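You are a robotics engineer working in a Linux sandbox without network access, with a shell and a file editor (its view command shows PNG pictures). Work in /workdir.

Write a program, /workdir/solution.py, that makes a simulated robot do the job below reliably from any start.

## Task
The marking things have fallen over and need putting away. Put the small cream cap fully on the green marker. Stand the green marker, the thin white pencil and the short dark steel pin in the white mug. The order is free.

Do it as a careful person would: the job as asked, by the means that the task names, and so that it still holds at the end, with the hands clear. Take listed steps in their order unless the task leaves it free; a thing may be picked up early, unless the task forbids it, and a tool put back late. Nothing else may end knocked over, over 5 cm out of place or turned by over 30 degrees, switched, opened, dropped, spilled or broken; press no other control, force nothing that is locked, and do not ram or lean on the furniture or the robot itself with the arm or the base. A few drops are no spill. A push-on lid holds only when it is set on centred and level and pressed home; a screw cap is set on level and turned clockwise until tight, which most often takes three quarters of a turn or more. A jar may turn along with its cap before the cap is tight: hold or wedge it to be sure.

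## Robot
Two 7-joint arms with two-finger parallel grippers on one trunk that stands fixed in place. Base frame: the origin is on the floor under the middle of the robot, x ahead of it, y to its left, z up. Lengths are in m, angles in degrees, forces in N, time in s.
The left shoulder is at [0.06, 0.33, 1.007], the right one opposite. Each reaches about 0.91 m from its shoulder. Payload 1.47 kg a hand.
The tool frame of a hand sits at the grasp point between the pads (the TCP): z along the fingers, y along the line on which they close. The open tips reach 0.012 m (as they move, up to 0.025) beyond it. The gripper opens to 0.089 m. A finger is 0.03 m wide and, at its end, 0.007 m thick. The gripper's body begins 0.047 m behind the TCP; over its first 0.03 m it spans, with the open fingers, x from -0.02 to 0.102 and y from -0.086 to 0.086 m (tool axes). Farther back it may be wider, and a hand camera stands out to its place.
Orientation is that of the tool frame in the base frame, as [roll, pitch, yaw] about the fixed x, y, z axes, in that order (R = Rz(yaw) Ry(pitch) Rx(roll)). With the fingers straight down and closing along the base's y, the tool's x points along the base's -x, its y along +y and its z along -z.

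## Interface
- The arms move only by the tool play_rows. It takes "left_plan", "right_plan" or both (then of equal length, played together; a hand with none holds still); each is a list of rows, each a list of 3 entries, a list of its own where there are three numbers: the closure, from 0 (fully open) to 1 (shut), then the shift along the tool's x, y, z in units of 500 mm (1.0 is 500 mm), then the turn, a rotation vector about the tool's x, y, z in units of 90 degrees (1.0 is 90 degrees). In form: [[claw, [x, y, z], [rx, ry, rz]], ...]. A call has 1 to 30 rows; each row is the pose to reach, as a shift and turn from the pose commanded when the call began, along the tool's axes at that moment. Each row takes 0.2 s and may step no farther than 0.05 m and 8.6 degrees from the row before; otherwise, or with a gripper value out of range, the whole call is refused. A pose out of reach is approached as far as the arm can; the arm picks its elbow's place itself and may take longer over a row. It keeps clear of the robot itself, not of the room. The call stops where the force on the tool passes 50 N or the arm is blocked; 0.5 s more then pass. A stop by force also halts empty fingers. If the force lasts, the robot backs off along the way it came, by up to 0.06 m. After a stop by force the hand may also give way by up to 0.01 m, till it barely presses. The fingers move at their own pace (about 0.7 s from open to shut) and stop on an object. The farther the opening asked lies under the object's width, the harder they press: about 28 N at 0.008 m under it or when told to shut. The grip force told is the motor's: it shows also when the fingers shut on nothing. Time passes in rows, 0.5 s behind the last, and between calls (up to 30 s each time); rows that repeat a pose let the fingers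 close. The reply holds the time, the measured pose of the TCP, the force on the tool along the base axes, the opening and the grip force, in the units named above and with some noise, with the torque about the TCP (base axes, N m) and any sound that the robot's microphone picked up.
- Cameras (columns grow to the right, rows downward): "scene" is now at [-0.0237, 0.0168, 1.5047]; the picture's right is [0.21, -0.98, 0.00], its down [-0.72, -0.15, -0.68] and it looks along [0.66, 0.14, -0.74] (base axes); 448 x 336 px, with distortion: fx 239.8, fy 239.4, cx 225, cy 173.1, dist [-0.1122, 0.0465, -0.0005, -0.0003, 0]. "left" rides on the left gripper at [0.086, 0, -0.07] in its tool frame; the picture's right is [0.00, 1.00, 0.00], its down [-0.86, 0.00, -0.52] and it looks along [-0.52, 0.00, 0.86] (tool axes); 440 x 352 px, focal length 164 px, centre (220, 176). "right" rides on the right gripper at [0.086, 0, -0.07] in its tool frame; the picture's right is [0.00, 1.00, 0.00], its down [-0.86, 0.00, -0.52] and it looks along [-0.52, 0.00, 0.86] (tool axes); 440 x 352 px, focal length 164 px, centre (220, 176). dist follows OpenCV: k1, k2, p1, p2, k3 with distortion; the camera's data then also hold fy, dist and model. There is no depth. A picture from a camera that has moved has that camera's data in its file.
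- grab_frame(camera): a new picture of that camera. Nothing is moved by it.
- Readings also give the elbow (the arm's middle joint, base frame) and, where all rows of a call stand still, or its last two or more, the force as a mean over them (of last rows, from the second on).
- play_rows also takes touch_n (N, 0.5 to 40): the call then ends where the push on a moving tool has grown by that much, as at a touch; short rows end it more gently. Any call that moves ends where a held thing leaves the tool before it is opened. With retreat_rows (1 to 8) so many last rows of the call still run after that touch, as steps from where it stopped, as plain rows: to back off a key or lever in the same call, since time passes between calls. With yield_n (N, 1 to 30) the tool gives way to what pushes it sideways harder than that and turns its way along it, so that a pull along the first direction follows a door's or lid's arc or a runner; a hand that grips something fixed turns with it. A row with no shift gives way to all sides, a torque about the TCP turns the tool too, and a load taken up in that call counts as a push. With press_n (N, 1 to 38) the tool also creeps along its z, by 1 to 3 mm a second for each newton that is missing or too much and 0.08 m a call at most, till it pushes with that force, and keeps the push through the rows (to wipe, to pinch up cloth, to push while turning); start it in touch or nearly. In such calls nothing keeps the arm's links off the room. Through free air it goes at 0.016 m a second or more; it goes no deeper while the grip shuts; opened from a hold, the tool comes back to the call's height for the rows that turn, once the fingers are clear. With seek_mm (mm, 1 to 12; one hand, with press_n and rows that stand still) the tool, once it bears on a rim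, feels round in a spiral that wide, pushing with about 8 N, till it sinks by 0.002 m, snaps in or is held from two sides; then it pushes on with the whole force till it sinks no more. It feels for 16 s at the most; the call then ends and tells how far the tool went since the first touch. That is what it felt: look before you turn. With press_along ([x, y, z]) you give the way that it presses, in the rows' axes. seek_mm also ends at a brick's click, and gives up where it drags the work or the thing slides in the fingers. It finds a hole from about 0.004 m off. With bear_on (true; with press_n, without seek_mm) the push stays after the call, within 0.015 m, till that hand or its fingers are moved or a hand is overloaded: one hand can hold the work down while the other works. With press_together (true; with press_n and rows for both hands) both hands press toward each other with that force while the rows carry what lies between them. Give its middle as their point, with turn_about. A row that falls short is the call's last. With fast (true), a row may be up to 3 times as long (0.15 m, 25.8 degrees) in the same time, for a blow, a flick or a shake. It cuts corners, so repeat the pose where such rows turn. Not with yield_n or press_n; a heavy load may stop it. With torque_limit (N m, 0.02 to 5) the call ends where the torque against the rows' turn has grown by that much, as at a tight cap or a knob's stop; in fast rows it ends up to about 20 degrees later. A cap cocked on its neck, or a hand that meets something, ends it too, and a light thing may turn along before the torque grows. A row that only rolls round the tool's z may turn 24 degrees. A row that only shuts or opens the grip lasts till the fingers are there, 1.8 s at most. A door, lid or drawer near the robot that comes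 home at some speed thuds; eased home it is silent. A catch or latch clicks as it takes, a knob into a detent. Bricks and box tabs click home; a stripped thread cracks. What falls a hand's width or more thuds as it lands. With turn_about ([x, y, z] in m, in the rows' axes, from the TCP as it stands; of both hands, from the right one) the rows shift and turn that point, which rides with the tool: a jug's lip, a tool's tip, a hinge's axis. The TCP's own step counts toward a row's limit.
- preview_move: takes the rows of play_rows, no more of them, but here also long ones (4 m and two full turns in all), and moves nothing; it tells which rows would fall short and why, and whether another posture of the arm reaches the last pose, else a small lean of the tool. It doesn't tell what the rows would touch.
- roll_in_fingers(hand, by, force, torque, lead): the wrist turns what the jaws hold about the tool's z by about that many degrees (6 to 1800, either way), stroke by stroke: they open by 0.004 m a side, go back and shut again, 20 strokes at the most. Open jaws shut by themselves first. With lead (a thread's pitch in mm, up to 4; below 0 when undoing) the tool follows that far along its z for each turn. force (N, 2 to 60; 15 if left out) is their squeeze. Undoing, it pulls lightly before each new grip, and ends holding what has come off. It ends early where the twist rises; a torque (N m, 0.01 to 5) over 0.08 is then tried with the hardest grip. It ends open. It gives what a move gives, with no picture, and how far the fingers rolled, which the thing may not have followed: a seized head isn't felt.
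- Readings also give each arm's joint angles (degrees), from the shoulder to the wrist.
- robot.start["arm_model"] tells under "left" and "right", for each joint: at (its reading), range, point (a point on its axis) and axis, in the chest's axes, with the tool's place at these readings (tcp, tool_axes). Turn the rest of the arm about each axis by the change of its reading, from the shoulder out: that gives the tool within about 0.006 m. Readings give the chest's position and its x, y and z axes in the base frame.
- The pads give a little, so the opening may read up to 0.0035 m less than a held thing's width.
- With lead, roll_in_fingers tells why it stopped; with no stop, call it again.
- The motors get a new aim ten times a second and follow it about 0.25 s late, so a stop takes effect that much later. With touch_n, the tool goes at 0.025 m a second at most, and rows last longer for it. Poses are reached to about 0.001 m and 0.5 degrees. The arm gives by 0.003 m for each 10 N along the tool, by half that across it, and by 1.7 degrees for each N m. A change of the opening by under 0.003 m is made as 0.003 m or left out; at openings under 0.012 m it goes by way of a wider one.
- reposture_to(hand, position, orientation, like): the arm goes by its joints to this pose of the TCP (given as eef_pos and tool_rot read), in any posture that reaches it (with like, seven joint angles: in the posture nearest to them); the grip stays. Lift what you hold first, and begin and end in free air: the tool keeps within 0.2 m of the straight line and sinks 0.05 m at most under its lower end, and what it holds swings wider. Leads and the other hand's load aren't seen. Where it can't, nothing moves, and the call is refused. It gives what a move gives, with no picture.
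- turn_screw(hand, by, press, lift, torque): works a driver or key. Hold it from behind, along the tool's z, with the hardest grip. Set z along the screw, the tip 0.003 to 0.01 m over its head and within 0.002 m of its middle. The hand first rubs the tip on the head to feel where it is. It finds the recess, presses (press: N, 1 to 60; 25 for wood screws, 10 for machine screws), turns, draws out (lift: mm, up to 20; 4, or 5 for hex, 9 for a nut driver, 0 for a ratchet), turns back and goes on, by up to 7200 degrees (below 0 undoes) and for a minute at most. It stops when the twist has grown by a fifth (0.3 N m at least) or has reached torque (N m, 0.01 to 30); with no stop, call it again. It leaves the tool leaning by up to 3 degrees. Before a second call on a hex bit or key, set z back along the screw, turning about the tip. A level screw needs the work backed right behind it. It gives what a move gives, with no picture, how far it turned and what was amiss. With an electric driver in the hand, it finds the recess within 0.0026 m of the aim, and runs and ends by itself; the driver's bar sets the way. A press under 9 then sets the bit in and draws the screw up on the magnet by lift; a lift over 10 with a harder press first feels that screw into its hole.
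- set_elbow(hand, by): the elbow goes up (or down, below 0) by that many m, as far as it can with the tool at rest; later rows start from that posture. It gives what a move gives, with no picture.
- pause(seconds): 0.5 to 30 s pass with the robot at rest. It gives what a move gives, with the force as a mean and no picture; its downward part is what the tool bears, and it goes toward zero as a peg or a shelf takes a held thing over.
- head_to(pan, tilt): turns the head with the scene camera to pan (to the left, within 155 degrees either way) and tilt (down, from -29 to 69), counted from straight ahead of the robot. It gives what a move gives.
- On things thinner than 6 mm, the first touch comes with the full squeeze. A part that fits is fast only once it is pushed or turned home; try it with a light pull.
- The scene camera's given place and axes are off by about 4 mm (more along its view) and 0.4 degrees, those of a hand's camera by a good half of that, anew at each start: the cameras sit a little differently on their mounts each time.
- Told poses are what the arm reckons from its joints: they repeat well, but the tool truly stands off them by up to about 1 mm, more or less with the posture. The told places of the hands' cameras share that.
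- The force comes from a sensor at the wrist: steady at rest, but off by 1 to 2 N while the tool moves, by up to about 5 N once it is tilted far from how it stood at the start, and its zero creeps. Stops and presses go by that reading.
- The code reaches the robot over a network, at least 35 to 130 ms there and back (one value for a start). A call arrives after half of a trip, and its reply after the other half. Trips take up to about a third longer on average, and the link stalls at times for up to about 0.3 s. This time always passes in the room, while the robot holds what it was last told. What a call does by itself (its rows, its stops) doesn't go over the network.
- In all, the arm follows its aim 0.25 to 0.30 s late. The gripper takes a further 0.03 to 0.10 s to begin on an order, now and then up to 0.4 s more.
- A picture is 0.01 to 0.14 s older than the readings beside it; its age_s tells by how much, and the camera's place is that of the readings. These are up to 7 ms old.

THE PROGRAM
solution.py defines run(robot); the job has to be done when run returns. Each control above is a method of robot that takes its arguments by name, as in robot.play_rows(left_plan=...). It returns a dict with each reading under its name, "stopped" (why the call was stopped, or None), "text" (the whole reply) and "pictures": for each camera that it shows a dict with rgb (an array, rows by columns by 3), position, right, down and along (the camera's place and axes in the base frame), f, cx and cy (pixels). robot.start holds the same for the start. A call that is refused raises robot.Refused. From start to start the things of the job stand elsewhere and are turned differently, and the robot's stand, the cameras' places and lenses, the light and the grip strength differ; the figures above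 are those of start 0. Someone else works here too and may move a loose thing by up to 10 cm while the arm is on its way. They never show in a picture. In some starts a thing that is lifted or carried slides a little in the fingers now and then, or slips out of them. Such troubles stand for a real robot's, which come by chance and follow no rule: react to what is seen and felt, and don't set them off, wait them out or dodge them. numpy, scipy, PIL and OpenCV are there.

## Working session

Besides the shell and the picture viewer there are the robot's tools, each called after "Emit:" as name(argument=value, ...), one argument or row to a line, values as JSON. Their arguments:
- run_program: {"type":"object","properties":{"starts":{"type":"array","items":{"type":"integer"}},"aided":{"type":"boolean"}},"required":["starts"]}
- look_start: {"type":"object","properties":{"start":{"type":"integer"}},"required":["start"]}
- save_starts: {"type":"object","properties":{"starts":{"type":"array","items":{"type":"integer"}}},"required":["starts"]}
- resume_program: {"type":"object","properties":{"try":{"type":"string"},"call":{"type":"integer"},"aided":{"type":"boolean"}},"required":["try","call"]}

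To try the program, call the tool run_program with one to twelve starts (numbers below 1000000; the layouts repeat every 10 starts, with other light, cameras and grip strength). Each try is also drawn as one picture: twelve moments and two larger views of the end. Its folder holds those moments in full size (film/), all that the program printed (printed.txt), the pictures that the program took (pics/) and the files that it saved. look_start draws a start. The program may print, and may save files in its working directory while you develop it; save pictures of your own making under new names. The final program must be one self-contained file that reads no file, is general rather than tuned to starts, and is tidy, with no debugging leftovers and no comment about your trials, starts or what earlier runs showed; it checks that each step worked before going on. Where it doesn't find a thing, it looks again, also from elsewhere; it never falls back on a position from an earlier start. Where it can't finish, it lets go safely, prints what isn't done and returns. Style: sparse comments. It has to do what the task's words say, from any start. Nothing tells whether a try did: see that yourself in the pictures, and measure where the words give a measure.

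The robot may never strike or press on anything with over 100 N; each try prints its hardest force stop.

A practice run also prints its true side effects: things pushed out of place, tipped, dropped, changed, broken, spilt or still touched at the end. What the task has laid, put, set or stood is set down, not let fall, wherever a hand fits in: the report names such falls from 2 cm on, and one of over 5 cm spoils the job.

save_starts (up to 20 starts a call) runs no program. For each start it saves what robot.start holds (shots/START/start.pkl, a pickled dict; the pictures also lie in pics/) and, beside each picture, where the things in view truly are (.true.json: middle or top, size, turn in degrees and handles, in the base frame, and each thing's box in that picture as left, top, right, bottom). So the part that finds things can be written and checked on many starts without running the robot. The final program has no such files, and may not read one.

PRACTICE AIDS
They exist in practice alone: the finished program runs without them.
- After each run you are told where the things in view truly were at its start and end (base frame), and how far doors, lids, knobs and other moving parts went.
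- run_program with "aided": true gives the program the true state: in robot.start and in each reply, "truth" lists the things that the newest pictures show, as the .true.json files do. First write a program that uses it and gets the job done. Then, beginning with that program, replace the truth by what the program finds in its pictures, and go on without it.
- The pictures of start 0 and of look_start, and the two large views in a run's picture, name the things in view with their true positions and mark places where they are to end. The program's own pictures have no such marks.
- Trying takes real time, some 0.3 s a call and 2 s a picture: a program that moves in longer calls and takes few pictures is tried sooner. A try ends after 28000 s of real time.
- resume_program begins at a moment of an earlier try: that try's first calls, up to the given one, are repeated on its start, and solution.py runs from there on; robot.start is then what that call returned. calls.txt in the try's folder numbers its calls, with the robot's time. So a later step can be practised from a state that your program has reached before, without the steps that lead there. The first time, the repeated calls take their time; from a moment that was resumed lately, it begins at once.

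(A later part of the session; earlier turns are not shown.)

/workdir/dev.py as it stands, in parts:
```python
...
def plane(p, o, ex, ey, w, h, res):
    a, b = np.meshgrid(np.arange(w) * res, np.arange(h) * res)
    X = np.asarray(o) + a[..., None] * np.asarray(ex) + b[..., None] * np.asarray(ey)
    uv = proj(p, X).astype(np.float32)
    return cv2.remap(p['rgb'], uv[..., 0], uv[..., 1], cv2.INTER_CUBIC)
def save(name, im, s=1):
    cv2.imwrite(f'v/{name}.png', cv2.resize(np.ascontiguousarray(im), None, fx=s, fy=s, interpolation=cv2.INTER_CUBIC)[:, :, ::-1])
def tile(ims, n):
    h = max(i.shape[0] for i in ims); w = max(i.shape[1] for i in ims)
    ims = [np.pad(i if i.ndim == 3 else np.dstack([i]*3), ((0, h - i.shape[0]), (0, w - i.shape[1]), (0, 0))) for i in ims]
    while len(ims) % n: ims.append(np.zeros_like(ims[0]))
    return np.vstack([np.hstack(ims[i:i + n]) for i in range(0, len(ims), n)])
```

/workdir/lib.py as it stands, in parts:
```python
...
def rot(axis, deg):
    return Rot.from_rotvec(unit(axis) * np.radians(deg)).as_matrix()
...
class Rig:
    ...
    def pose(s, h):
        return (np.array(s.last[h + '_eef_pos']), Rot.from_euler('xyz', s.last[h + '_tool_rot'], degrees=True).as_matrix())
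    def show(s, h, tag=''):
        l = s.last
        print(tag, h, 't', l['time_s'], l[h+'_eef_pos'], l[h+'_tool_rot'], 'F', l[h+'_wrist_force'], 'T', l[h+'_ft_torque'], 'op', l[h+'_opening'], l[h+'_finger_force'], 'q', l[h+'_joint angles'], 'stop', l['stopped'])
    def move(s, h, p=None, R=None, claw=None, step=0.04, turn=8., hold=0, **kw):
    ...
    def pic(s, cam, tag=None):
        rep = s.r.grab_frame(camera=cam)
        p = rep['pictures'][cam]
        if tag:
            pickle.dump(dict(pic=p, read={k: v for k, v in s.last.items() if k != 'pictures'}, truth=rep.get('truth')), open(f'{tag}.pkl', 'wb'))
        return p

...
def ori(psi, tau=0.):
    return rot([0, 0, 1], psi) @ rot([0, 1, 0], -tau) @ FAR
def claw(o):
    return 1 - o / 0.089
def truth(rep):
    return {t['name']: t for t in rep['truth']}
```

View /workdir/v/a.png

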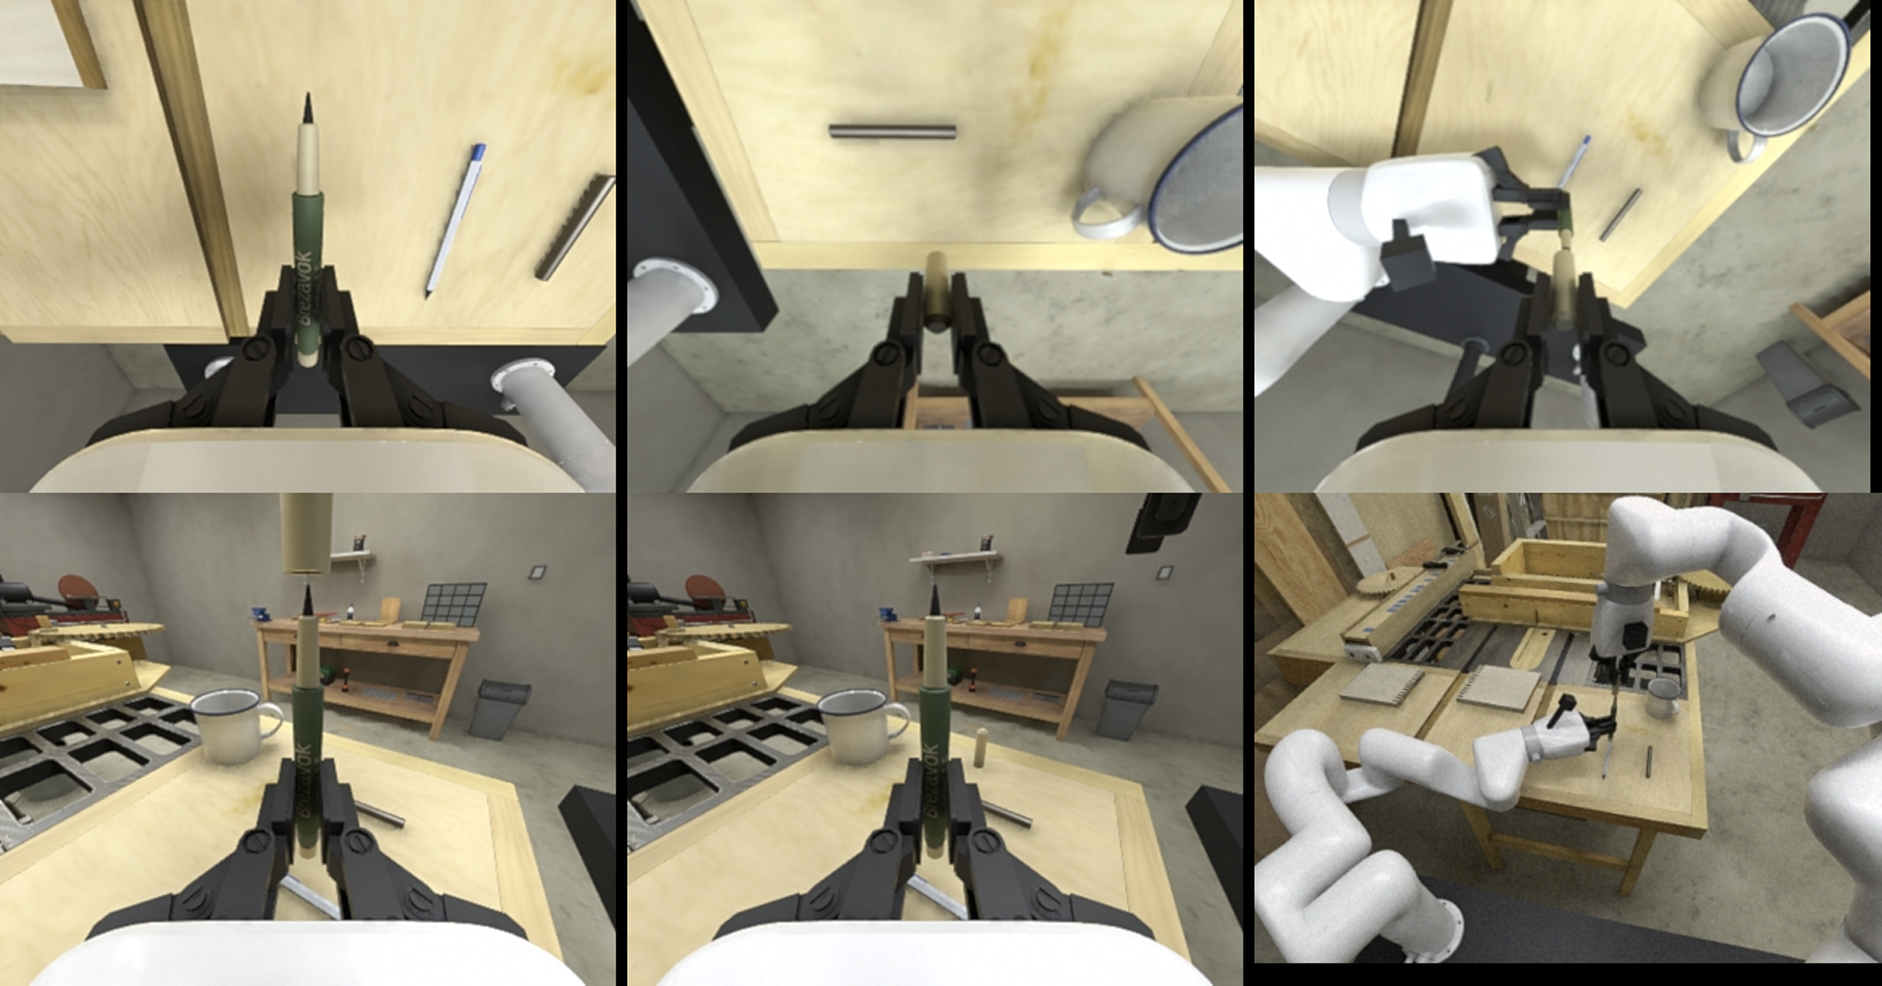

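```bash
cd /workdir; cat > exp3.py <<'EOF'
def run(robot):
    g = Rig(robot)
    g.claw = {'left': 1., 'right': 1.}
    g.last = robot.pause(seconds=0.5)
    def rep(tag):
        l = g.last
        snd = [ (k, v) for k, v in l.items() if 'sound' in k or 'heard' in k]
        print(tag, l['right_eef_pos'], l['right_wrist_force'], l['left_eef_pos'], l['left_wrist_force'], l['right_opening'], snd, l['stopped'])
    rep('start')
    for k in range(26):
        d = 0.004 if k < 5 else 0.001
        g.last = robot.play_rows(right_plan=[[1, [0, 0, d / .5], [0, 0, 0]]] * 4)
        rep(k)
        if k in (4, 12, 18, 25):
            g.pic('left', f'p{k}'); T = truth(robot.grab_frame(camera='left'))
            print(T['timber marker']['foot_top_z'], T['marker cap']['foot_top_z'])
        if g.last['right_wrist_force'][2] > 28: break
    print(g.last['text'])
    for k in range(8):
        g.last = robot.play_rows(right_plan=[[1, [0, 0, -0.002 / .5], [0, 0, 0]]] * 4)
        rep(-k)
    g.pic('left', 'pulled'); T = truth(robot.grab_frame(camera='left'))
    print(T['timber marker']['foot_top_z'], T['marker cap']['foot_top_z'])
EOF
cat lib.py exp3.py > solution.py
```

```text
(no output)
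```

Emit:
resume_program(
  try="003_start0",
  call=29,
  aided=true,
)

```text
start 0: the program ran to its end; ended at 88 s after 45 calls; force stops 0; side effects: marker is still touched; marker/cap is still touched; picture: runs/004_start0/film.png
truly, at the start (base frame, m): timber marker middle [0.521, 0.159, 0.876], turned -90.0 degrees; water mug middle [0.679, -0.086, 0.91], turned -148.0 degrees; mechanical pencil middle [0.493, 0.039, 0.874], turned -90.0 degrees; steel pin middle [0.497, -0.06, 0.875], turned -90.0 degrees; marker cap middle [0.53, -0.131, 0.897], turned -90.0 degrees
truly, at the end (base frame, m): timber marker middle [0.501, 0.039, 0.994], turned -139.0 degrees; water mug middle [0.679, -0.086, 0.91], turned -148.0 degrees; mechanical pencil middle [0.493, 0.039, 0.874], turned -90.0 degrees; steel pin middle [0.497, -0.06, 0.875], turned -90.0 degrees; marker cap middle [0.5, 0.04, 1.071], turned -150.0 degrees; pale end board middle [0.683, 0.385, 0.879], turned -128.0 degrees
] None
[0.924, 1.065] [1.034, 1.089]
19 [0.5001, 0.0391, 1.0904] [0.3, -1.3, 0.6] [0.4907, 0.0565, 0.9796] [0.4, 1.4, -0.9] 0.0147 [] None
20 [0.5002, 0.0389, 1.09] [0.2, -1.4, 2.0] [0.4908, 0.0564, 0.9793] [0.4, 1.0, -2.5] 0.0147 [] None
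21 [0.5002, 0.0393, 1.0898] [0.0, -2.1, 3.6] [0.491, 0.0563, 0.9789] [0.2, 1.9, -4.3] 0.0147 [] None
22 [0.5004, 0.0392, 1.0894] [0.2, -1.9, 4.5] [0.4911, 0.0564, 0.9787] [0.2, 1.7, -4.9] 0.0147 [] None
23 [0.5003, 0.0393, 1.0895] [0.0, -2.1, 4.8] [0.491, 0.0563, 0.9788] [0.5, 1.8, -5.5] 0.0147 [] None
24 [0.5004, 0.039, 1.0893] [-0.3, -1.5, 5.8] [0.4911, 0.0562, 0.9786] [0.4, 1.4, -6.5] 0.0147 [] None
25 [0.5006, 0.0393, 1.0891] [-0.4, -2.2, 7.0] [0.491, 0.0565, 0.9784] [0.6, 2.0, -7.6] 0.0147 [] None
[0.923, 1.064] [1.032, 1.087]
time_s: 76.0
left_eef_pos: [0.491, 0.0565, 0.9784]
left_tool_rot: [42.5, -89.9, 77.4]
left_wrist_force: [0.6, 2.0, -7.6]
left_mean force: [0.58, 1.93, -7.58]
left_ft_torque: [-0.06, 0.07, -0.01]
left_opening: 0.0128
left_finger_force: 27.6
left_joint angles: [116.2, -83.4, -102.8, 154.5, -27.4, -32.7, -68.1]
left_elbow: [0.2349, 0.5698, 1.0291]
right_eef_pos: [0.5006, 0.0393, 1.0891]
right_tool_rot: [179.9, -0.5, 29.9]
right_wrist_force: [-0.4, -2.2, 7.0]
right_mean force: [-0.17, -2.05, 6.97]
right_ft_torque: [-0.12, -0.02, 0.0]
right_opening: 0.0147
right_finger_force: 27.3
right_joint angles: [44.6, 20.9, -6.3, 69.9, 2.0, 88.8, 8.9]
right_elbow: [0.173, -0.226, 1.2618]
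right joints allow a turn about the tool's z of: [170.0, -190.0]
chest position: [0.0001, -0.0001, 1.0068]
chest axes: [[1.0, 0.0, 0.0], [0.0, 1.0, 0.0], [0.0, 0.0, 1.0]]
head pan, tilt: [12.1, 47.4]
0 [0.5006, 0.039, 1.0895] [0.0, -1.5, 5.4] [0.491, 0.0563, 0.9788] [0.4, 1.3, -5.9] 0.0147 [] None
-1 [0.5006, 0.0391, 1.09] [-0.1, -1.8, 3.1] [0.4909, 0.0565, 0.9792] [0.4, 1.6, -3.8] 0.0147 [] None
-2 [0.5006, 0.0389, 1.0903] [0.0, -1.0, 1.5] [0.4909, 0.0563, 0.9795] [0.3, 1.3, -2.2] 0.0147 [] None
-3 [0.5006, 0.039, 1.0922] [0.0, -1.0, -0.4] [0.491, 0.0561, 0.9799] [0.3, 1.3, -0.2] 0.0147 [] None
-4 [0.5001, 0.0395, 1.0939] [0.1, -0.6, -0.3] [0.491, 0.056, 0.9798] [0.2, 0.8, -0.5] 0.0147 [] None
-5 [0.5002, 0.0393, 1.0961] [-0.2, -0.4, -0.2] [0.4911, 0.0559, 0.9798] [0.3, 0.3, -0.4] 0.0147 [] None
-6 [0.5, 0.0393, 1.0982] [-0.1, -0.2, -0.1] [0.4911, 0.0558, 0.9798] [0.3, 0.1, -0.4] 0.0147 [] None
-7 [0.5001, 0.0389, 1.1001] [-0.1, 0.2, -0.2] [0.4911, 0.0558, 0.9798] [0.3, 0.1, -0.5] 0.0147 [] None
[0.924, 1.065] [1.043, 1.098]
```

```bash
cd /workdir; cat > exp3.py <<'EOF'
def run(robot):
    g = Rig(robot)
    g.claw = {'left': 1., 'right': 1.}
    g.last = robot.pause(seconds=0.5)
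    base = set(g.last)
    def rep(tag):
        l = g.last
        snd = [ (k, v) for k, v in l.items() if k not in base and 'joints allow' not in k]
        print(tag, l['right_eef_pos'][2], l['right_wrist_force'], l['left_eef_pos'][2], l['left_wrist_force'][2], snd, l['stopped'])
    def tr():
        T = truth(robot.grab_frame(camera='left'))
        print(T['timber marker']['foot_top_z'], T['marker cap']['foot_top_z'])
    g.last = robot.play_rows(right_plan=[[1, [0, 0, 0.034 * k / 10 / .5], [0, 0, 0]] for k in range(1, 11)])
    for k in range(12):
        g.last = robot.play_rows(right_plan=[[1, [0, 0, 0.002 / .5], [0, 0, 0]]] * 3)
        rep(k)
        if g.last['right_wrist_force'][2] > 32: break
    tr(); g.pic('left', 'pressed')
    for k in range(12):
        g.last = robot.play_rows(right_plan=[[1, [0, 0, -0.003 / .5], [0, 0, 0]]] * 3)
        rep(-k)
    g.pic('left', 'pulled'); tr()
EOF
cat lib.py exp3.py > solution.py
```

```text
(no output)
```

Emit:
resume_program(
  try="003_start0",
  call=29,
  aided=true,
)

```text
start 0: the program ran to its end; ended at 71 s after 30 calls; force stops 0; side effects: marker is still touched; marker/cap is still touched; picture: runs/005_start0/film.png
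truly, at the start (base frame, m): timber marker middle [0.521, 0.159, 0.876], turned -90.0 degrees; water mug middle [0.679, -0.086, 0.91], turned -148.0 degrees; mechanical pencil middle [0.493, 0.039, 0.874], turned -90.0 degrees; steel pin middle [0.497, -0.06, 0.875], turned -90.0 degrees; marker cap middle [0.53, -0.131, 0.897], turned -90.0 degrees
truly, at the end (base frame, m): timber marker middle [0.501, 0.039, 0.995], turned -139.0 degrees; water mug middle [0.679, -0.086, 0.91], turned -148.0 degrees; mechanical pencil middle [0.493, 0.039, 0.874], turned -90.0 degrees; steel pin middle [0.497, -0.06, 0.875], turned -90.0 degrees; marker cap middle [0.5, 0.04, 1.073], turned -150.0 degrees; pale end board middle [0.683, 0.385, 0.879], turned -128.0 degrees
0 1.0901 [0.8, -1.9, 2.6] 0.9791 -2.3 [] None
1 1.0896 [0.4, -1.8, 4.8] 0.9788 -4.6 [] None
2 1.0892 [0.0, -2.1, 6.3] 0.9785 -6.2 [] None
3 1.0884 [0.0, -2.6, 7.5] 0.9777 -7.7 [] None
4 1.0879 [-0.3, -2.3, 8.7] 0.9772 -8.8 [] None
5 1.0864 [-0.3, -3.2, 10.6] 0.9768 -10.7 [('heard', 'snap')] None
6 1.0858 [0.2, -3.3, 11.6] 0.9762 -11.8 [] None
7 1.0849 [0.4, -3.0, 13.2] 0.9752 -13.4 [] None
8 1.0841 [0.4, -3.5, 14.5] 0.9745 -14.8 [] None
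9 1.0837 [0.0, -4.1, 15.9] 0.9742 -16.3 [] None
10 1.0827 [-0.3, -4.2, 17.4] 0.9731 -17.8 [] None
11 1.0817 [0.3, -4.1, 18.7] 0.9725 -19.1 [] None
[0.916, 1.057] [1.025, 1.08]
0 1.0829 [0.0, -3.9, 16.6] 0.9736 -17.0 [] None
-1 1.0843 [0.1, -3.3, 14.5] 0.9746 -15.2 [] None
-2 1.0856 [0.2, -3.2, 12.3] 0.9761 -13.0 [] None
-3 1.0869 [0.4, -3.0, 10.0] 0.9774 -10.6 [] None
-4 1.088 [0.5, -3.0, 8.1] 0.9785 -8.6 [] None
-5 1.089 [0.7, -2.1, 4.8] 0.9793 -5.5 [] None
-6 1.0895 [0.5, -2.2, 3.4] 0.9802 -3.8 [] None
-7 1.0914 [0.7, -2.4, 0.7] 0.9815 -1.1 [] None
-8 1.0925 [0.0, -1.7, -3.8] 0.983 3.6 [] None
-9 1.1005 [-0.4, -1.1, 0.7] 0.9811 0.5 [('heard', 'pop')] None
-10 1.1 [0.1, -0.2, -0.2] 0.98 -0.4 [] None
-11 1.1029 [0.0, 0.3, -0.1] 0.9801 -0.1 [] None
[0.924, 1.065] [1.046, 1.101]
```

```bash
cd /workdir; cat runs/005_start0/printed.txt | cut -c1-220 | head -12; sed -n 1,22p runs/004_start0/printed.txt | cut -c1-120
```

```text
0 1.0901 [0.8, -1.9, 2.6] 0.9791 -2.3 [] None
1 1.0896 [0.4, -1.8, 4.8] 0.9788 -4.6 [] None
2 1.0892 [0.0, -2.1, 6.3] 0.9785 -6.2 [] None
3 1.0884 [0.0, -2.6, 7.5] 0.9777 -7.7 [] None
4 1.0879 [-0.3, -2.3, 8.7] 0.9772 -8.8 [] None
5 1.0864 [-0.3, -3.2, 10.6] 0.9768 -10.7 [('heard', 'snap')] None
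6 1.0858 [0.2, -3.3, 11.6] 0.9762 -11.8 [] None
7 1.0849 [0.4, -3.0, 13.2] 0.9752 -13.4 [] None
8 1.0841 [0.4, -3.5, 14.5] 0.9745 -14.8 [] None
9 1.0837 [0.0, -4.1, 15.9] 0.9742 -16.3 [] None
10 1.0827 [-0.3, -4.2, 17.4] 0.9731 -17.8 [] None
11 1.0817 [0.3, -4.1, 18.7] 0.9725 -19.1 [] None
start [0.4999, 0.0393, 1.1248] [-0.2, 0.0, 0.0] [0.4909, 0.0561, 0.9797] [0.6, 0.0, 0.0] 0.0147 [] None
0 [0.5001, 0.0394, 1.1215] [0.0, 0.1, -0.1] [0.4909, 0.0561, 0.9797] [0.6, -0.2, 0.0] 0.0147 [] None
1 [0.5, 0.0393, 1.1174] [0.0, 0.0, 0.0] [0.4909, 0.0561, 0.9797] [0.5, -0.1, -0.1] 0.0147 [] None
2 [0.4999, 0.0393, 1.1132] [0.0, 0.1, -0.2] [0.4909, 0.0561, 0.9797] [0.5, -0.2, -0.1] 0.0147 [] None
3 [0.5001, 0.0394, 1.1089] [0.0, -0.1, -0.2] [0.4909, 0.0562, 0.9797] [0.6, 0.2, -0.1] 0.0147 [] None
4 [0.5003, 0.0394, 1.1054] [0.0, -0.3, 0.1] [0.4909, 0.0561, 0.9797] [0.6, 0.0, -0.4] 0.0147 [] None
[0.924, 1.065] [1.048, 1.103]
5 [0.5004, 0.0393, 1.1045] [0.2, -0.1, 0.0] [0.4909, 0.0561, 0.9797] [0.6, -0.1, -0.3] 0.0147 [] None
6 [0.5002, 0.0388, 1.1033] [0.1, -0.3, -0.1] [0.4909, 0.0561, 0.9797] [0.5, 0.1, -0.3] 0.0147 [] None
7 [0.5002, 0.0389, 1.1025] [0.1, 0.0, 0.1] [0.4909, 0.0561, 0.9797] [0.4, 0.1, -0.3] 0.0147 [] None
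8 [0.5, 0.0394, 1.1015] [0.2, -0.6, -0.1] [0.4909, 0.0563, 0.9798] [0.6, 0.7, -0.4] 0.0147 [] None
9 [0.5001, 0.0392, 1.1005] [0.0, -0.4, 0.2] [0.4909, 0.0562, 0.9797] [0.7, 0.5, -0.4] 0.0147 [] None
10 [0.5003, 0.0391, 1.0992] [0.0, -0.3, 0.0] [0.4909, 0.0562, 0.9797] [0.6, 0.3, -0.3] 0.0147 [] None
11 [0.5001, 0.039, 1.0983] [0.0, -0.3, -0.3] [0.4909, 0.0562, 0.9797] [0.6, 0.1, -0.4] 0.0147 [] None
12 [0.5, 0.0393, 1.0972] [0.0, -0.7, 0.1] [0.4909, 0.0563, 0.9798] [0.6, 0.8, -0.5] 0.0147 [] None
[0.924, 1.065] [1.04, 1.095]
13 [0.5, 0.0393, 1.0963] [-0.2, -0.7, -0.2] [0.4909, 0.0562, 0.9797] [0.6, 0.4, -0.3] 0.0147 [] None
14 [0.5002, 0.0392, 1.0953] [0.0, -0.3, 0.1] [0.4909, 0.0562, 0.9797] [0.5, 0.3, -0.3] 0.0147 [] None
15 [0.5, 0.0389, 1.0943] [0.2, -0.3, -0.1] [0.4909, 0.0562, 0.9797] [0.4, 0.1, -0.5] 0.0147 [] None
16 [0.4999, 0.0392, 1.0932] [0.1, -1.0, 0.2] [0.4908, 0.0563, 0.9798] [0.4, 0.8, -0.6] 0.0147 [] None
17 [0.5, 0.0389, 1.0923] [0.1, -1.3, -0.1] [0.4908, 0.0564, 0.9797] [0.3, 1.0, -0.3] 0.0147 [] None
18 [0.5001, 0.0394, 1.0911] [0.7, -1.5, 0.4] [0.4907, 0.0566, 0.9797] [0.1, 1.3, -0.6] 0.0147 [] None
```

```bash
cd /workdir; cat > exp4.py <<'EOF'
def run(robot):
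    g = Rig(robot)
    T = truth(robot.start)
    mug = np.array(T['water mug']['centre']); mug[2] = 0.87
    def tr(*names):
        T = truth(robot.grab_frame(camera='scene')); T.update(truth(robot.grab_frame(camera='left')))
        for n in names: print('   ', {k: v for k, v in T.get(n, {}).items() if k != 'size'})
    g.move('left', [0.45, 0.25, 1.12], ori(-90))
    g.move('left', [0.52, 0.16, 1.02], ori(-45, 50))
    g.move('right', [0.42, -0.1, 1.12], ori(90))
    for name, L, s, r, head, a, b, lean in [('steel pin', .095, .09, .005, 20, -0.010, -0.012, 23), ('mechanical pencil', .146, .112, .0035, 30, -0.008, 0.014, 22)]:
        c = np.array(T[name]['centre'])
        gp = c + [s - L / 2, 0, 0]
        if name != 'steel pin':
            g.move('left', [0.52, 0.28, 1.05], ori(-60, 50))
        g.move('right', [gp[0], gp[1], 1.0], ori(0), claw=claw(0.035))
        g.move('right', [gp[0], gp[1], 0.901]); g.show('right')
        g.move('right', [gp[0], gp[1], 0.888], step=0.001, touch_n=3); g.show('right', 'touch')
        g.move('right', g.pose('right')[0] + [0, 0, 0.001], hold=1)
        g.move('right', claw=1, hold=3); g.show('right', 'grip')
        p0, R0 = g.pose('right')
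        foot = np.array([-s, 0, p0[2] - 0.87 - r])
        g.move('right', p0 + [0, 0, 0.1]); tr(name); g.pic('right', name[:4] + '_lift')
        R = ori(head, 90 - lean)
        F = mug + rot([0, 0, 1], head) @ [a, b, 0]
        g.move('right', F + [-0.1, 0, 0.11] - R @ foot, R, step=0.03); g.show('right')
        g.pic('right', name[:4] + '_before')
        g.move('right', F + [0, 0, 0.11] - R @ foot, R, step=0.03); g.show('right'); tr(name)
        g.pic('right', name[:4] + '_above'); g.pic('left', name[:4] + '_above_l')
        g.move('right', F + [0, 0, 0.02] - R @ foot, R, step=0.005, touch_n=3); g.show('right')
        g.move('right', F + [0, 0, -0.005] - R @ foot, R, step=0.001, touch_n=2.5); g.show('right'); tr(name)
        p1, R1 = g.pose('right'); print('foot', p1 + R1 @ foot - mug)
        g.pic('left', name[:4] + '_in_l'); g.pic('right', name[:4] + '_in')
        g.move('right', claw=claw(2 * r + 0.010), hold=3); g.show('right'); tr(name)
        g.move('right', p1 - R1[:, 2] * 0.03 + [0, 0, 0.01], step=0.01)
        g.move('right', p1 - R1[:, 2] * 0.12 + [0, 0, 0.06]); tr(name, 'water mug')
        g.pic('left', name[:4] + '_after_l'); g.pic('right', name[:4] + '_after')
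    g.move('right', mug + [-0.07, -0.02, 0.2], ori(15, 25), claw=0); g.show('right'); g.pic('right', 'top')
    g.last = robot.pause(seconds=20); tr('steel pin', 'mechanical pencil')
EOF
cat lib.py exp4.py > solution.py
```

```text
(no output)
```

Emit:
run_program(
  starts=[0],
  aided=true,
)

```text
start 0: the program ran to its end; ended at 95 s after 71 calls; force stops 0; side effects: none; picture: runs/006_start0/film.png
truly, at the start (base frame, m): timber marker middle [0.521, 0.159, 0.876], turned -90.0 degrees; water mug middle [0.679, -0.086, 0.91], turned -148.0 degrees; mechanical pencil middle [0.493, 0.039, 0.874], turned -90.0 degrees; steel pin middle [0.497, -0.06, 0.875], turned -90.0 degrees; marker cap middle [0.53, -0.131, 0.897], turned -90.0 degrees
truly, at the end (base frame, m): timber marker middle [0.521, 0.159, 0.876], turned -90.0 degrees; water mug middle [0.68, -0.086, 0.91], turned -147.0 degrees; mechanical pencil middle [0.697, -0.059, 0.929], turned -42.0 degrees; steel pin middle [0.694, -0.08, 0.911], turned -89.0 degrees; marker cap middle [0.53, -0.131, 0.897], turned -90.0 degrees; pale end board middle [0.683, 0.385, 0.879], turned -128.0 degrees
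 commanded pose now lies on the row's line, as far along as the tool got
grip right t 50.4 [0.5318, 0.0392, 0.8958] [-179.8, 0.1, 0.1] F [0.1, 0.2, 0.0] T [-0.03, 0.01, 0.0] op 0.0093 28.0 q [27.5, 29.0, 13.0, 90.4, -6.9, 61.4, 42.1] stop None
    {'name': 'mechanical pencil', 'centre': [0.492, 0.039, 0.973], 'yaw': -90.0, 'tilt': 90, 'foot_top_z': [0.969, 0.977]}
 right t 54.9 [0.5834, -0.0661, 1.0934] [-180.0, -68.3, 30.0] F [0.8, -0.5, -2.0] T [0.18, -0.18, 0.11] op 0.0093 28.0 q [15.2, -3.4, 5.1, 137.9, -22.8, -24.3, 17.6] stop None
 right t 56.5 [0.6838, -0.0684, 1.0917] [-179.7, -67.9, 29.7] F [0.7, -0.9, -2.0] T [0.2, -0.19, 0.15] op 0.0093 28.1 q [6.1, 14.1, 7.4, 114.3, -45.8, -20.8, 35.8] stop None
    {'name': 'mechanical pencil', 'centre': [0.688, -0.065, 1.047], 'yaw': -58.0, 'tilt': 22, 'foot_top_z': [0.978, 1.116]}
 right t 61.1 [0.6833, -0.0674, 1.0017] [-179.7, -67.9, 29.7] F [0.6, -0.6, -2.1] T [0.19, -0.2, 0.12] op 0.0093 27.7 q [15.9, 22.9, -0.1, 120.7, -24.4, -33.3, 15.5] stop None
 right t 65.8 [0.6835, -0.0674, 0.9856] [-179.7, -67.9, 29.7] F [1.0, -0.5, -1.2] T [0.18, -0.19, 0.13] op 0.0093 27.6 q [16.8, 25.0, -0.7, 121.0, -22.7, -35.5, 13.9] stop stopped in row 20 (right hand): the force on the tool changed by as much as was asked; the commanded pose now lies on the row's line, as far along as the tool got
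    {'name': 'mechanical pencil', 'centre': [0.688, -0.063, 0.942], 'yaw': -58.0, 'tilt': 22, 'foot_top_z': [0.873, 1.011]}
foot [-0.01421242  0.00806105  0.00343911]
 right t 68.1 [0.6835, -0.0674, 0.9856] [-179.7, -67.9, 29.7] F [0.9, -0.7, -2.1] T [0.2, -0.2, 0.15] op 0.0173 0.0 q [16.8, 25.0, -0.7, 121.0, -22.7, -35.5, 13.9] stop None
    {'name': 'mechanical pencil', 'centre': [0.697, -0.059, 0.929], 'yaw': -42.0, 'tilt': 41, 'foot_top_z': [0.871, 0.987]}
    {'name': 'mechanical pencil', 'centre': [0.697, -0.059, 0.929], 'yaw': -42.0, 'tilt': 41, 'foot_top_z': [0.871, 0.987]}
    {'name': 'water mug', 'centre': [0.68, -0.086, 0.91], 'yaw': -147.0, 'tilt': 0, 'foot_top_z': [0.87, 0.95], 'handles': [[0.632, -0.117, 0.921]]}
 right t 74.3 [0.6085, -0.1058, 1.0708] [179.7, -25.0, 15.1] F [-0.2, 0.4, -0.1] T [-0.05, -0.03, -0.04] op 0.089 0.1 q [84.8, 8.0, -64.8, 104.5, 5.5, 47.3, 4.0] stop None
    {'name': 'steel pin', 'centre': [0.694, -0.08, 0.911], 'yaw': -89.0, 'tilt': 45, 'foot_top_z': [0.872, 0.95]}
    {'name': 'mechanical pencil', 'centre': [0.697, -0.059, 0.929], 'yaw': -42.0, 'tilt': 41, 'foot_top_z': [0.871, 0.987]}
```

```bash
cd /workdir; cat runs/006_start0/printed.txt | cut -c1-230; python3 -c "
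from dev import *
r='006_start0'
save('a',tile([L(r,n)['pic']['rgb'] for n in ['stee_lift','stee_before','stee_above','stee_above_l','stee_in_l','stee_after','mech_lift','mech_above_l','mech_in','mech_after_l','mech_after','top']],4),1)
"
```

```text
 right t 13.2 [0.5389, -0.0601, 0.9019] [-179.9, 0.2, 0.2] F [0.4, 0.2, 0.5] T [-0.01, 0.06, 0.01] op 0.0349 0.0 q [26.0, 18.7, 3.7, 103.9, -1.2, 57.6, 30.0] stop None
touch right t 15.9 [0.5397, -0.0603, 0.8946] [-179.9, 0.2, 0.2] F [-0.4, 0.1, 0.8] T [-0.04, -0.03, 0.0] op 0.0349 0.6 q [26.0, 19.3, 3.7, 104.2, -1.3, 56.6, 30.0] stop stopped in row 11 (right hand): the force on the tool changed
grip right t 19.0 [0.5398, -0.0602, 0.8957] [-179.9, 0.2, 0.2] F [-0.2, 0.0, 0.1] T [-0.02, -0.02, 0.01] op 0.0099 28.0 q [26.0, 19.3, 3.7, 104.1, -1.2, 56.8, 30.0] stop None
    {'name': 'steel pin', 'centre': [0.497, -0.06, 0.975], 'yaw': -90.0, 'tilt': 90, 'foot_top_z': [0.969, 0.982]}
 right t 23.9 [0.5888, -0.0954, 1.0704] [-179.7, -67.0, 19.8] F [0.5, -0.7, -2.5] T [0.15, -0.21, 0.11] op 0.0099 28.1 q [-60.1, -16.7, 74.2, 139.8, -27.7, -27.0, 37.6] stop None
 right t 25.4 [0.6891, -0.0945, 1.0712] [-179.8, -67.0, 19.7] F [0.6, -0.5, -2.8] T [0.15, -0.24, 0.11] op 0.0099 27.1 q [-120.4, -19.2, 128.1, 117.4, -39.8, -24.4, 47.3] stop None
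    {'name': 'steel pin', 'centre': [0.692, -0.093, 1.025], 'yaw': -84.0, 'tilt': 23, 'foot_top_z': [0.978, 1.071]}
 right t 30.3 [0.6894, -0.0962, 0.9808] [-179.8, -67.0, 19.6] F [0.3, -0.7, -2.3] T [0.13, -0.19, 0.11] op 0.0099 27.8 q [-119.3, -34.8, 125.6, 121.1, -27.9, -39.0, 45.8] stop None
 right t 34.5 [0.689, -0.0954, 0.967] [-179.8, -67.0, 19.7] F [0.9, -0.6, -1.3] T [0.15, -0.23, 0.12] op 0.0099 27.9 q [-119.4, -37.3, 125.9, 121.2, -26.2, -41.0, 45.8] stop stopped in row 18 (right hand): the force on the tool ch
    {'name': 'steel pin', 'centre': [0.691, -0.094, 0.92], 'yaw': -84.0, 'tilt': 22, 'foot_top_z': [0.873, 0.966]}
foot [-0.00519283 -0.01476307  0.00606648]
 right t 36.6 [0.6889, -0.0954, 0.967] [179.0, -66.9, 20.8] F [0.5, -0.7, -1.9] T [0.14, -0.22, 0.11] op 0.0198 0.0 q [-119.1, -37.3, 125.6, 121.3, -26.1, -40.7, 45.5] stop None
    {'name': 'steel pin', 'centre': [0.694, -0.08, 0.911], 'yaw': -89.0, 'tilt': 45, 'foot_top_z': [0.872, 0.95]}
    {'name': 'steel pin', 'centre': [0.694, -0.08, 0.911], 'yaw': -89.0, 'tilt': 45, 'foot_top_z': [0.872, 0.95]}
    {'name': 'water mug', 'centre': [0.68, -0.086, 0.91], 'yaw': -147.0, 'tilt': 0, 'foot_top_z': [0.87, 0.95], 'handles': [[0.632, -0.117, 0.921]]}
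 right t 45.4 [0.5318, 0.0393, 0.9001] [-179.8, 0.1, 0.1] F [0.2, 0.1, 0.2] T [0.0, 0.03, 0.0] op 0.0352 0.0 q [27.5, 28.7, 13.1, 90.0, -6.8, 62.0, 42.1] stop None
touch right t 47.5 [0.5317, 0.039, 0.8946] [-179.8, 0.1, 0.1] F [0.0, 0.1, 0.3] T [-0.04, 0.0, 0.0] op 0.0352 0.1 q [27.6, 29.1, 13.0, 90.4, -6.9, 61.3, 42.2] stop stopped in row 8 (right hand): the force on the tool changed by as
grip right t 50.4 [0.5318, 0.0392, 0.8958] [-179.8, 0.1, 0.1] F [0.1, 0.2, 0.0] T [-0.03, 0.01, 0.0] op 0.0093 28.0 q [27.5, 29.0, 13.0, 90.4, -6.9, 61.4, 42.1] stop None
    {'name': 'mechanical pencil', 'centre': [0.492, 0.039, 0.973], 'yaw': -90.0, 'tilt': 90, 'foot_top_z': [0.969, 0.977]}
 right t 54.9 [0.5834, -0.0661, 1.0934] [-180.0, -68.3, 30.0] F [0.8, -0.5, -2.0] T [0.18, -0.18, 0.11] op 0.0093 28.0 q [15.2, -3.4, 5.1, 137.9, -22.8, -24.3, 17.6] stop None
 right t 56.5 [0.6838, -0.0684, 1.0917] [-179.7, -67.9, 29.7] F [0.7, -0.9, -2.0] T [0.2, -0.19, 0.15] op 0.0093 28.1 q [6.1, 14.1, 7.4, 114.3, -45.8, -20.8, 35.8] stop None
    {'name': 'mechanical pencil', 'centre': [0.688, -0.065, 1.047], 'yaw': -58.0, 'tilt': 22, 'foot_top_z': [0.978, 1.116]}
 right t 61.1 [0.6833, -0.0674, 1.0017] [-179.7, -67.9, 29.7] F [0.6, -0.6, -2.1] T [0.19, -0.2, 0.12] op 0.0093 27.7 q [15.9, 22.9, -0.1, 120.7, -24.4, -33.3, 15.5] stop None
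 right t 65.8 [0.6835, -0.0674, 0.9856] [-179.7, -67.9, 29.7] F [1.0, -0.5, -1.2] T [0.18, -0.19, 0.13] op 0.0093 27.6 q [16.8, 25.0, -0.7, 121.0, -22.7, -35.5, 13.9] stop stopped in row 20 (right hand): the force on the tool chan
    {'name': 'mechanical pencil', 'centre': [0.688, -0.063, 0.942], 'yaw': -58.0, 'tilt': 22, 'foot_top_z': [0.873, 1.011]}
foot [-0.01421242  0.00806105  0.00343911]
 right t 68.1 [0.6835, -0.0674, 0.9856] [-179.7, -67.9, 29.7] F [0.9, -0.7, -2.1] T [0.2, -0.2, 0.15] op 0.0173 0.0 q [16.8, 25.0, -0.7, 121.0, -22.7, -35.5, 13.9] stop None
    {'name': 'mechanical pencil', 'centre': [0.697, -0.059, 0.929], 'yaw': -42.0, 'tilt': 41, 'foot_top_z': [0.871, 0.987]}
    {'name': 'mechanical pencil', 'centre': [0.697, -0.059, 0.929], 'yaw': -42.0, 'tilt': 41, 'foot_top_z': [0.871, 0.987]}
    {'name': 'water mug', 'centre': [0.68, -0.086, 0.91], 'yaw': -147.0, 'tilt': 0, 'foot_top_z': [0.87, 0.95], 'handles': [[0.632, -0.117, 0.921]]}
 right t 74.3 [0.6085, -0.1058, 1.0708] [179.7, -25.0, 15.1] F [-0.2, 0.4, -0.1] T [-0.05, -0.03, -0.04] op 0.089 0.1 q [84.8, 8.0, -64.8, 104.5, 5.5, 47.3, 4.0] stop None
    {'name': 'steel pin', 'centre': [0.694, -0.08, 0.911], 'yaw': -89.0, 'tilt': 45, 'foot_top_z': [0.872, 0.95]}
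    {'name': 'mechanical pencil', 'centre': [0.697, -0.059, 0.929], 'yaw': -42.0, 'tilt': 41, 'foot_top_z': [0.871, 0.987]}
```

View /workdir/v/a.png

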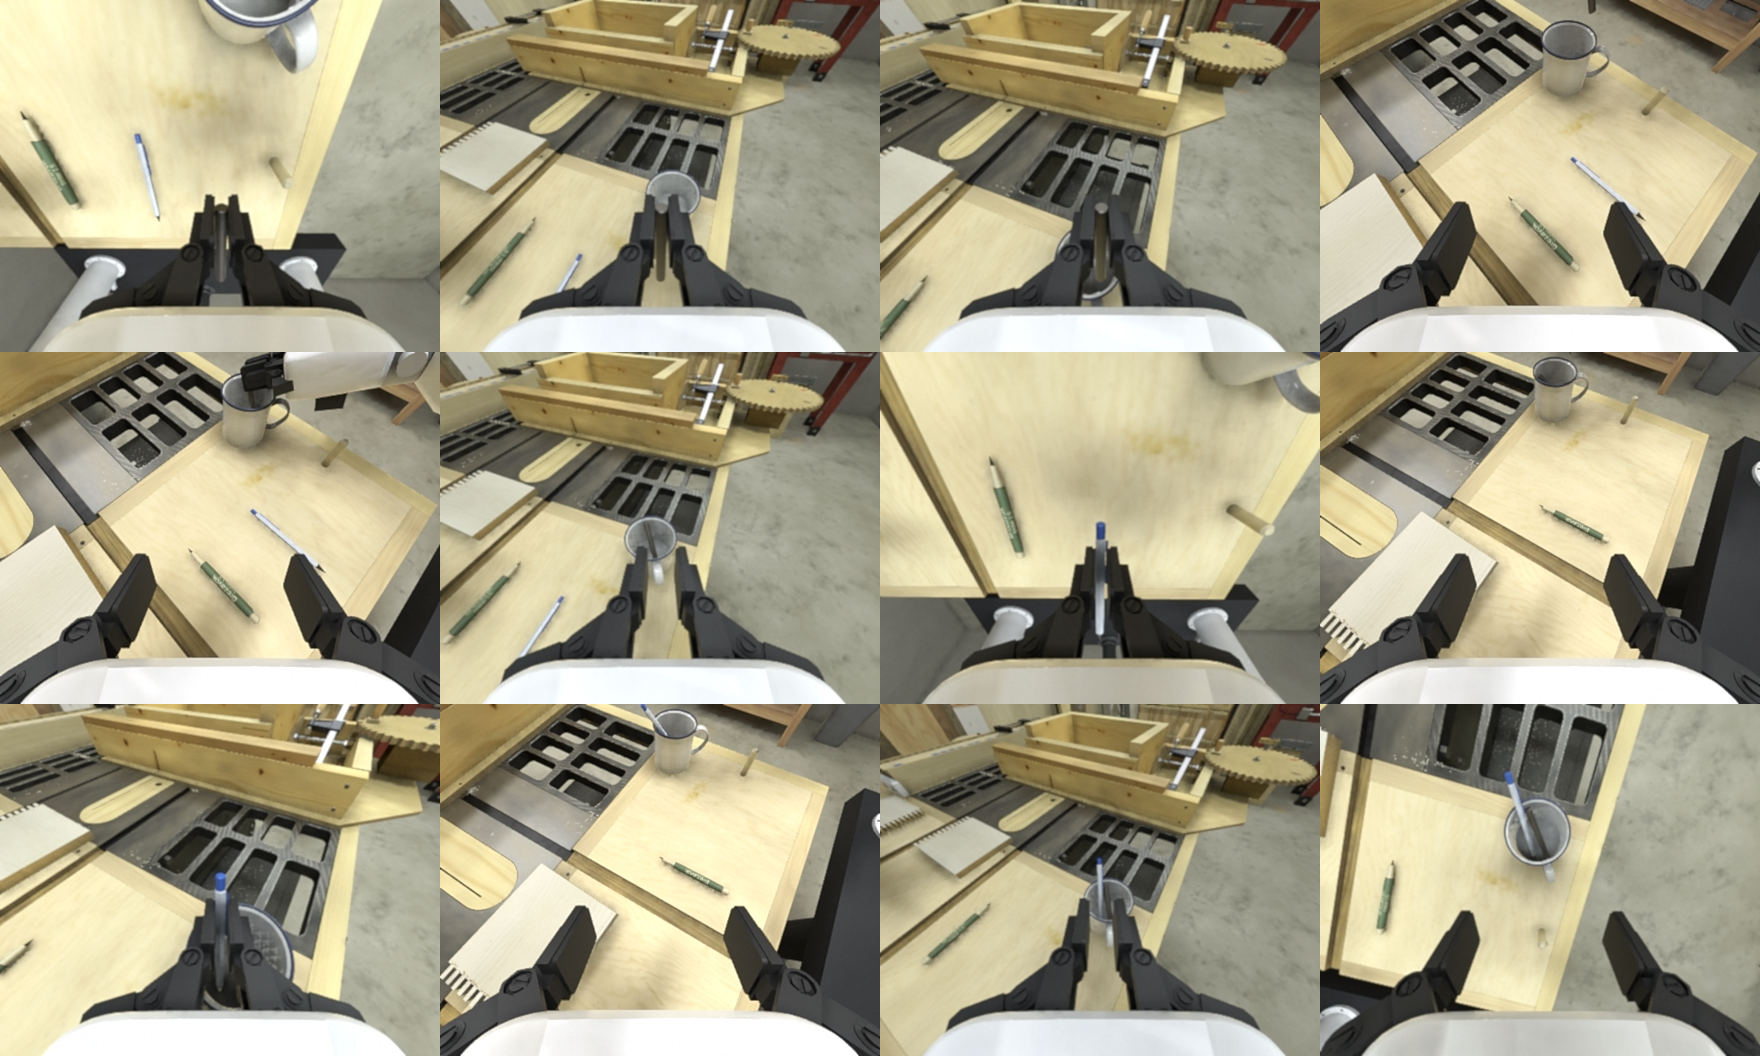

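```bash
cd /workdir; python3 - <<'EOF'
s=open('exp4.py').read()
s=s.replace("mug[2] = 0.87\n","mug[2] = 0.87\n    hy = np.radians(T['water mug']['yaw']); mug -= 0.016 * np.array([np.cos(hy), np.sin(hy), 0])\n")
s=s.replace("20, -0.010, -0.012, 23)","0, 0.002, -0.004, 19)").replace("30, -0.008, 0.014, 22)","60, 0.008, 0.004, 17)")
s=s.replace("[0.52, 0.16, 1.02], ori(-45, 50)","[0.55, 0.16, 1.04], ori(-50, 70)").replace("[0.52, 0.28, 1.05], ori(-60, 50)","[0.55, 0.25, 1.05], ori(-60, 70)")
open('exp4.py','w').write(s)
EOF
cat lib.py exp4.py > solution.py
```

```text
(no output)
```

Emit:
run_program(
  starts=[0],
  aided=true,
)

```text
start 0: the program ran to its end; ended at 95 s after 71 calls; force stops 0; side effects: none; picture: runs/007_start0/film.png
truly, at the start (base frame, m): timber marker middle [0.521, 0.159, 0.876], turned -90.0 degrees; water mug middle [0.679, -0.086, 0.91], turned -148.0 degrees; mechanical pencil middle [0.493, 0.039, 0.874], turned -90.0 degrees; steel pin middle [0.497, -0.06, 0.875], turned -90.0 degrees; marker cap middle [0.53, -0.131, 0.897], turned -90.0 degrees
truly, at the end (base frame, m): timber marker middle [0.521, 0.159, 0.876], turned -90.0 degrees; water mug middle [0.68, -0.086, 0.91], turned -148.0 degrees; mechanical pencil middle [0.698, -0.066, 0.927], turned -21.0 degrees; steel pin middle [0.713, -0.081, 0.92], turned -104.0 degrees; marker cap middle [0.53, -0.131, 0.897], turned -90.0 degrees; pale end board middle [0.683, 0.385, 0.879], turned -128.0 degrees
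the commanded pose now lies on the row's line, as far along as the tool got
grip right t 50.0 [0.5322, 0.0392, 0.8955] [179.9, 0.1, -0.1] F [0.3, 0.0, 0.1] T [0.0, 0.03, 0.0] op 0.0093 27.8 q [27.4, 29.2, 13.3, 90.0, -7.3, 61.7, 42.7] stop None
    {'name': 'mechanical pencil', 'centre': [0.493, 0.039, 0.974], 'yaw': -90.0, 'tilt': 90, 'foot_top_z': [0.97, 0.979]}
 right t 54.8 [0.599, -0.0587, 1.0937] [-179.6, -73.1, 59.5] F [1.6, -0.8, -2.6] T [0.36, -0.12, 0.24] op 0.0093 27.3 q [10.6, -1.1, 5.9, 120.9, 98.3, 41.6, -116.1] stop None
 right t 56.6 [0.6992, -0.058, 1.0929] [179.5, -73.1, 60.6] F [1.7, -0.6, -2.5] T [0.33, -0.1, 0.25] op 0.0093 27.9 q [9.4, 16.9, 4.6, 99.5, 91.5, 43.3, -110.8] stop None
    {'name': 'mechanical pencil', 'centre': [0.704, -0.049, 1.049], 'yaw': -27.0, 'tilt': 17, 'foot_top_z': [0.978, 1.12]}
 right t 61.3 [0.6988, -0.0589, 1.0039] [179.6, -73.1, 60.5] F [1.8, -0.7, -2.4] T [0.34, -0.09, 0.27] op 0.0093 28.3 q [8.2, 23.1, 5.6, 103.0, 100.8, 44.2, -124.9] stop None
 right t 65.8 [0.699, -0.0583, 0.9876] [-179.3, -72.8, 59.4] F [2.0, -0.7, -1.5] T [0.31, -0.08, 0.28] op 0.0093 28.0 q [8.2, 24.6, 5.7, 103.1, 101.8, 44.3, -126.5] stop stopped in row 20 (right hand): the force on the tool changed by as much as was asked; the commanded pose now lies on the row's line, as far along as the tool got
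    {'name': 'mechanical pencil', 'centre': [0.703, -0.049, 0.944], 'yaw': -27.0, 'tilt': 17, 'foot_top_z': [0.873, 1.015]}
foot [3.80682869e-05 8.93904520e-03 4.10373185e-03]
 right t 68.1 [0.6991, -0.0583, 0.9877] [-179.3, -72.8, 59.4] F [1.8, -0.6, -2.3] T [0.32, -0.08, 0.25] op 0.0173 0.0 q [8.2, 24.6, 5.7, 103.1, 101.8, 44.3, -126.5] stop None
    {'name': 'mechanical pencil', 'centre': [0.698, -0.066, 0.927], 'yaw': -21.0, 'tilt': 44, 'foot_top_z': [0.871, 0.983]}
    {'name': 'mechanical pencil', 'centre': [0.698, -0.066, 0.927], 'yaw': -21.0, 'tilt': 44, 'foot_top_z': [0.871, 0.983]}
    {'name': 'water mug', 'centre': [0.68, -0.086, 0.91], 'yaw': -148.0, 'tilt': 0, 'foot_top_z': [0.87, 0.95], 'handles': [[0.632, -0.117, 0.921]]}
 right t 74.0 [0.6233, -0.0977, 1.07] [179.7, -25.3, 15.2] F [-0.2, 0.0, -0.6] T [0.01, -0.07, 0.0] op 0.089 0.1 q [13.6, 6.8, 10.5, 101.0, -7.0, 47.5, 12.2] stop None
    {'name': 'steel pin', 'centre': [0.713, -0.081, 0.92], 'yaw': -104.0, 'tilt': 22, 'foot_top_z': [0.873, 0.966]}
    {'name': 'mechanical pencil', 'centre': [0.698, -0.066, 0.927], 'yaw': -21.0, 'tilt': 44, 'foot_top_z': [0.871, 0.983]}
```

```bash
cd /workdir; grep -E "name|foot" runs/007_start0/printed.txt | cut -c1-130; python3 -c "
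from dev import *
r='007_start0'
ims=[L(r,n)['pic']['rgb'] for n in ['stee_above_l','stee_in_l','mech_above_l','top']]
p=L(r,'top')['pic']
o=plane(p,[0.6926+0.07,-0.0775+0.07,0.949],[0,-1,0],[-1,0,0],440,352,0.0004).copy()
cv2.circle(o,(175,175),int(0.043/0.0004),(255,0,0),1)
ims.append(o)
save('a',tile(ims,3),1.2)
"
```

```text
    {'name': 'steel pin', 'centre': [0.498, -0.06, 0.975], 'yaw': -90.0, 'tilt': 90, 'foot_top_z': [0.969, 0.982]}
    {'name': 'steel pin', 'centre': [0.71, -0.081, 1.026], 'yaw': -104.0, 'tilt': 19, 'foot_top_z': [0.979, 1.073]}
    {'name': 'steel pin', 'centre': [0.71, -0.081, 0.921], 'yaw': -104.0, 'tilt': 19, 'foot_top_z': [0.874, 0.968]}
foot [ 0.00151496 -0.00439724  0.00462955]
    {'name': 'steel pin', 'centre': [0.713, -0.081, 0.92], 'yaw': -104.0, 'tilt': 22, 'foot_top_z': [0.873, 0.966]}
    {'name': 'steel pin', 'centre': [0.713, -0.081, 0.92], 'yaw': -104.0, 'tilt': 22, 'foot_top_z': [0.873, 0.966]}
    {'name': 'water mug', 'centre': [0.68, -0.086, 0.91], 'yaw': -148.0, 'tilt': 0, 'foot_top_z': [0.87, 0.95], 'handles': [[0.632
    {'name': 'mechanical pencil', 'centre': [0.493, 0.039, 0.974], 'yaw': -90.0, 'tilt': 90, 'foot_top_z': [0.97, 0.979]}
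    {'name': 'mechanical pencil', 'centre': [0.704, -0.049, 1.049], 'yaw': -27.0, 'tilt': 17, 'foot_top_z': [0.978, 1.12]}
    {'name': 'mechanical pencil', 'centre': [0.703, -0.049, 0.944], 'yaw': -27.0, 'tilt': 17, 'foot_top_z': [0.873, 1.015]}
foot [3.80682869e-05 8.93904520e-03 4.10373185e-03]
    {'name': 'mechanical pencil', 'centre': [0.698, -0.066, 0.927], 'yaw': -21.0, 'tilt': 44, 'foot_top_z': [0.871, 0.983]}
    {'name': 'mechanical pencil', 'centre': [0.698, -0.066, 0.927], 'yaw': -21.0, 'tilt': 44, 'foot_top_z': [0.871, 0.983]}
    {'name': 'water mug', 'centre': [0.68, -0.086, 0.91], 'yaw': -148.0, 'tilt': 0, 'foot_top_z': [0.87, 0.95], 'handles': [[0.632
    {'name': 'steel pin', 'centre': [0.713, -0.081, 0.92], 'yaw': -104.0, 'tilt': 22, 'foot_top_z': [0.873, 0.966]}
    {'name': 'mechanical pencil', 'centre': [0.698, -0.066, 0.927], 'yaw': -21.0, 'tilt': 44, 'foot_top_z': [0.871, 0.983]}
```

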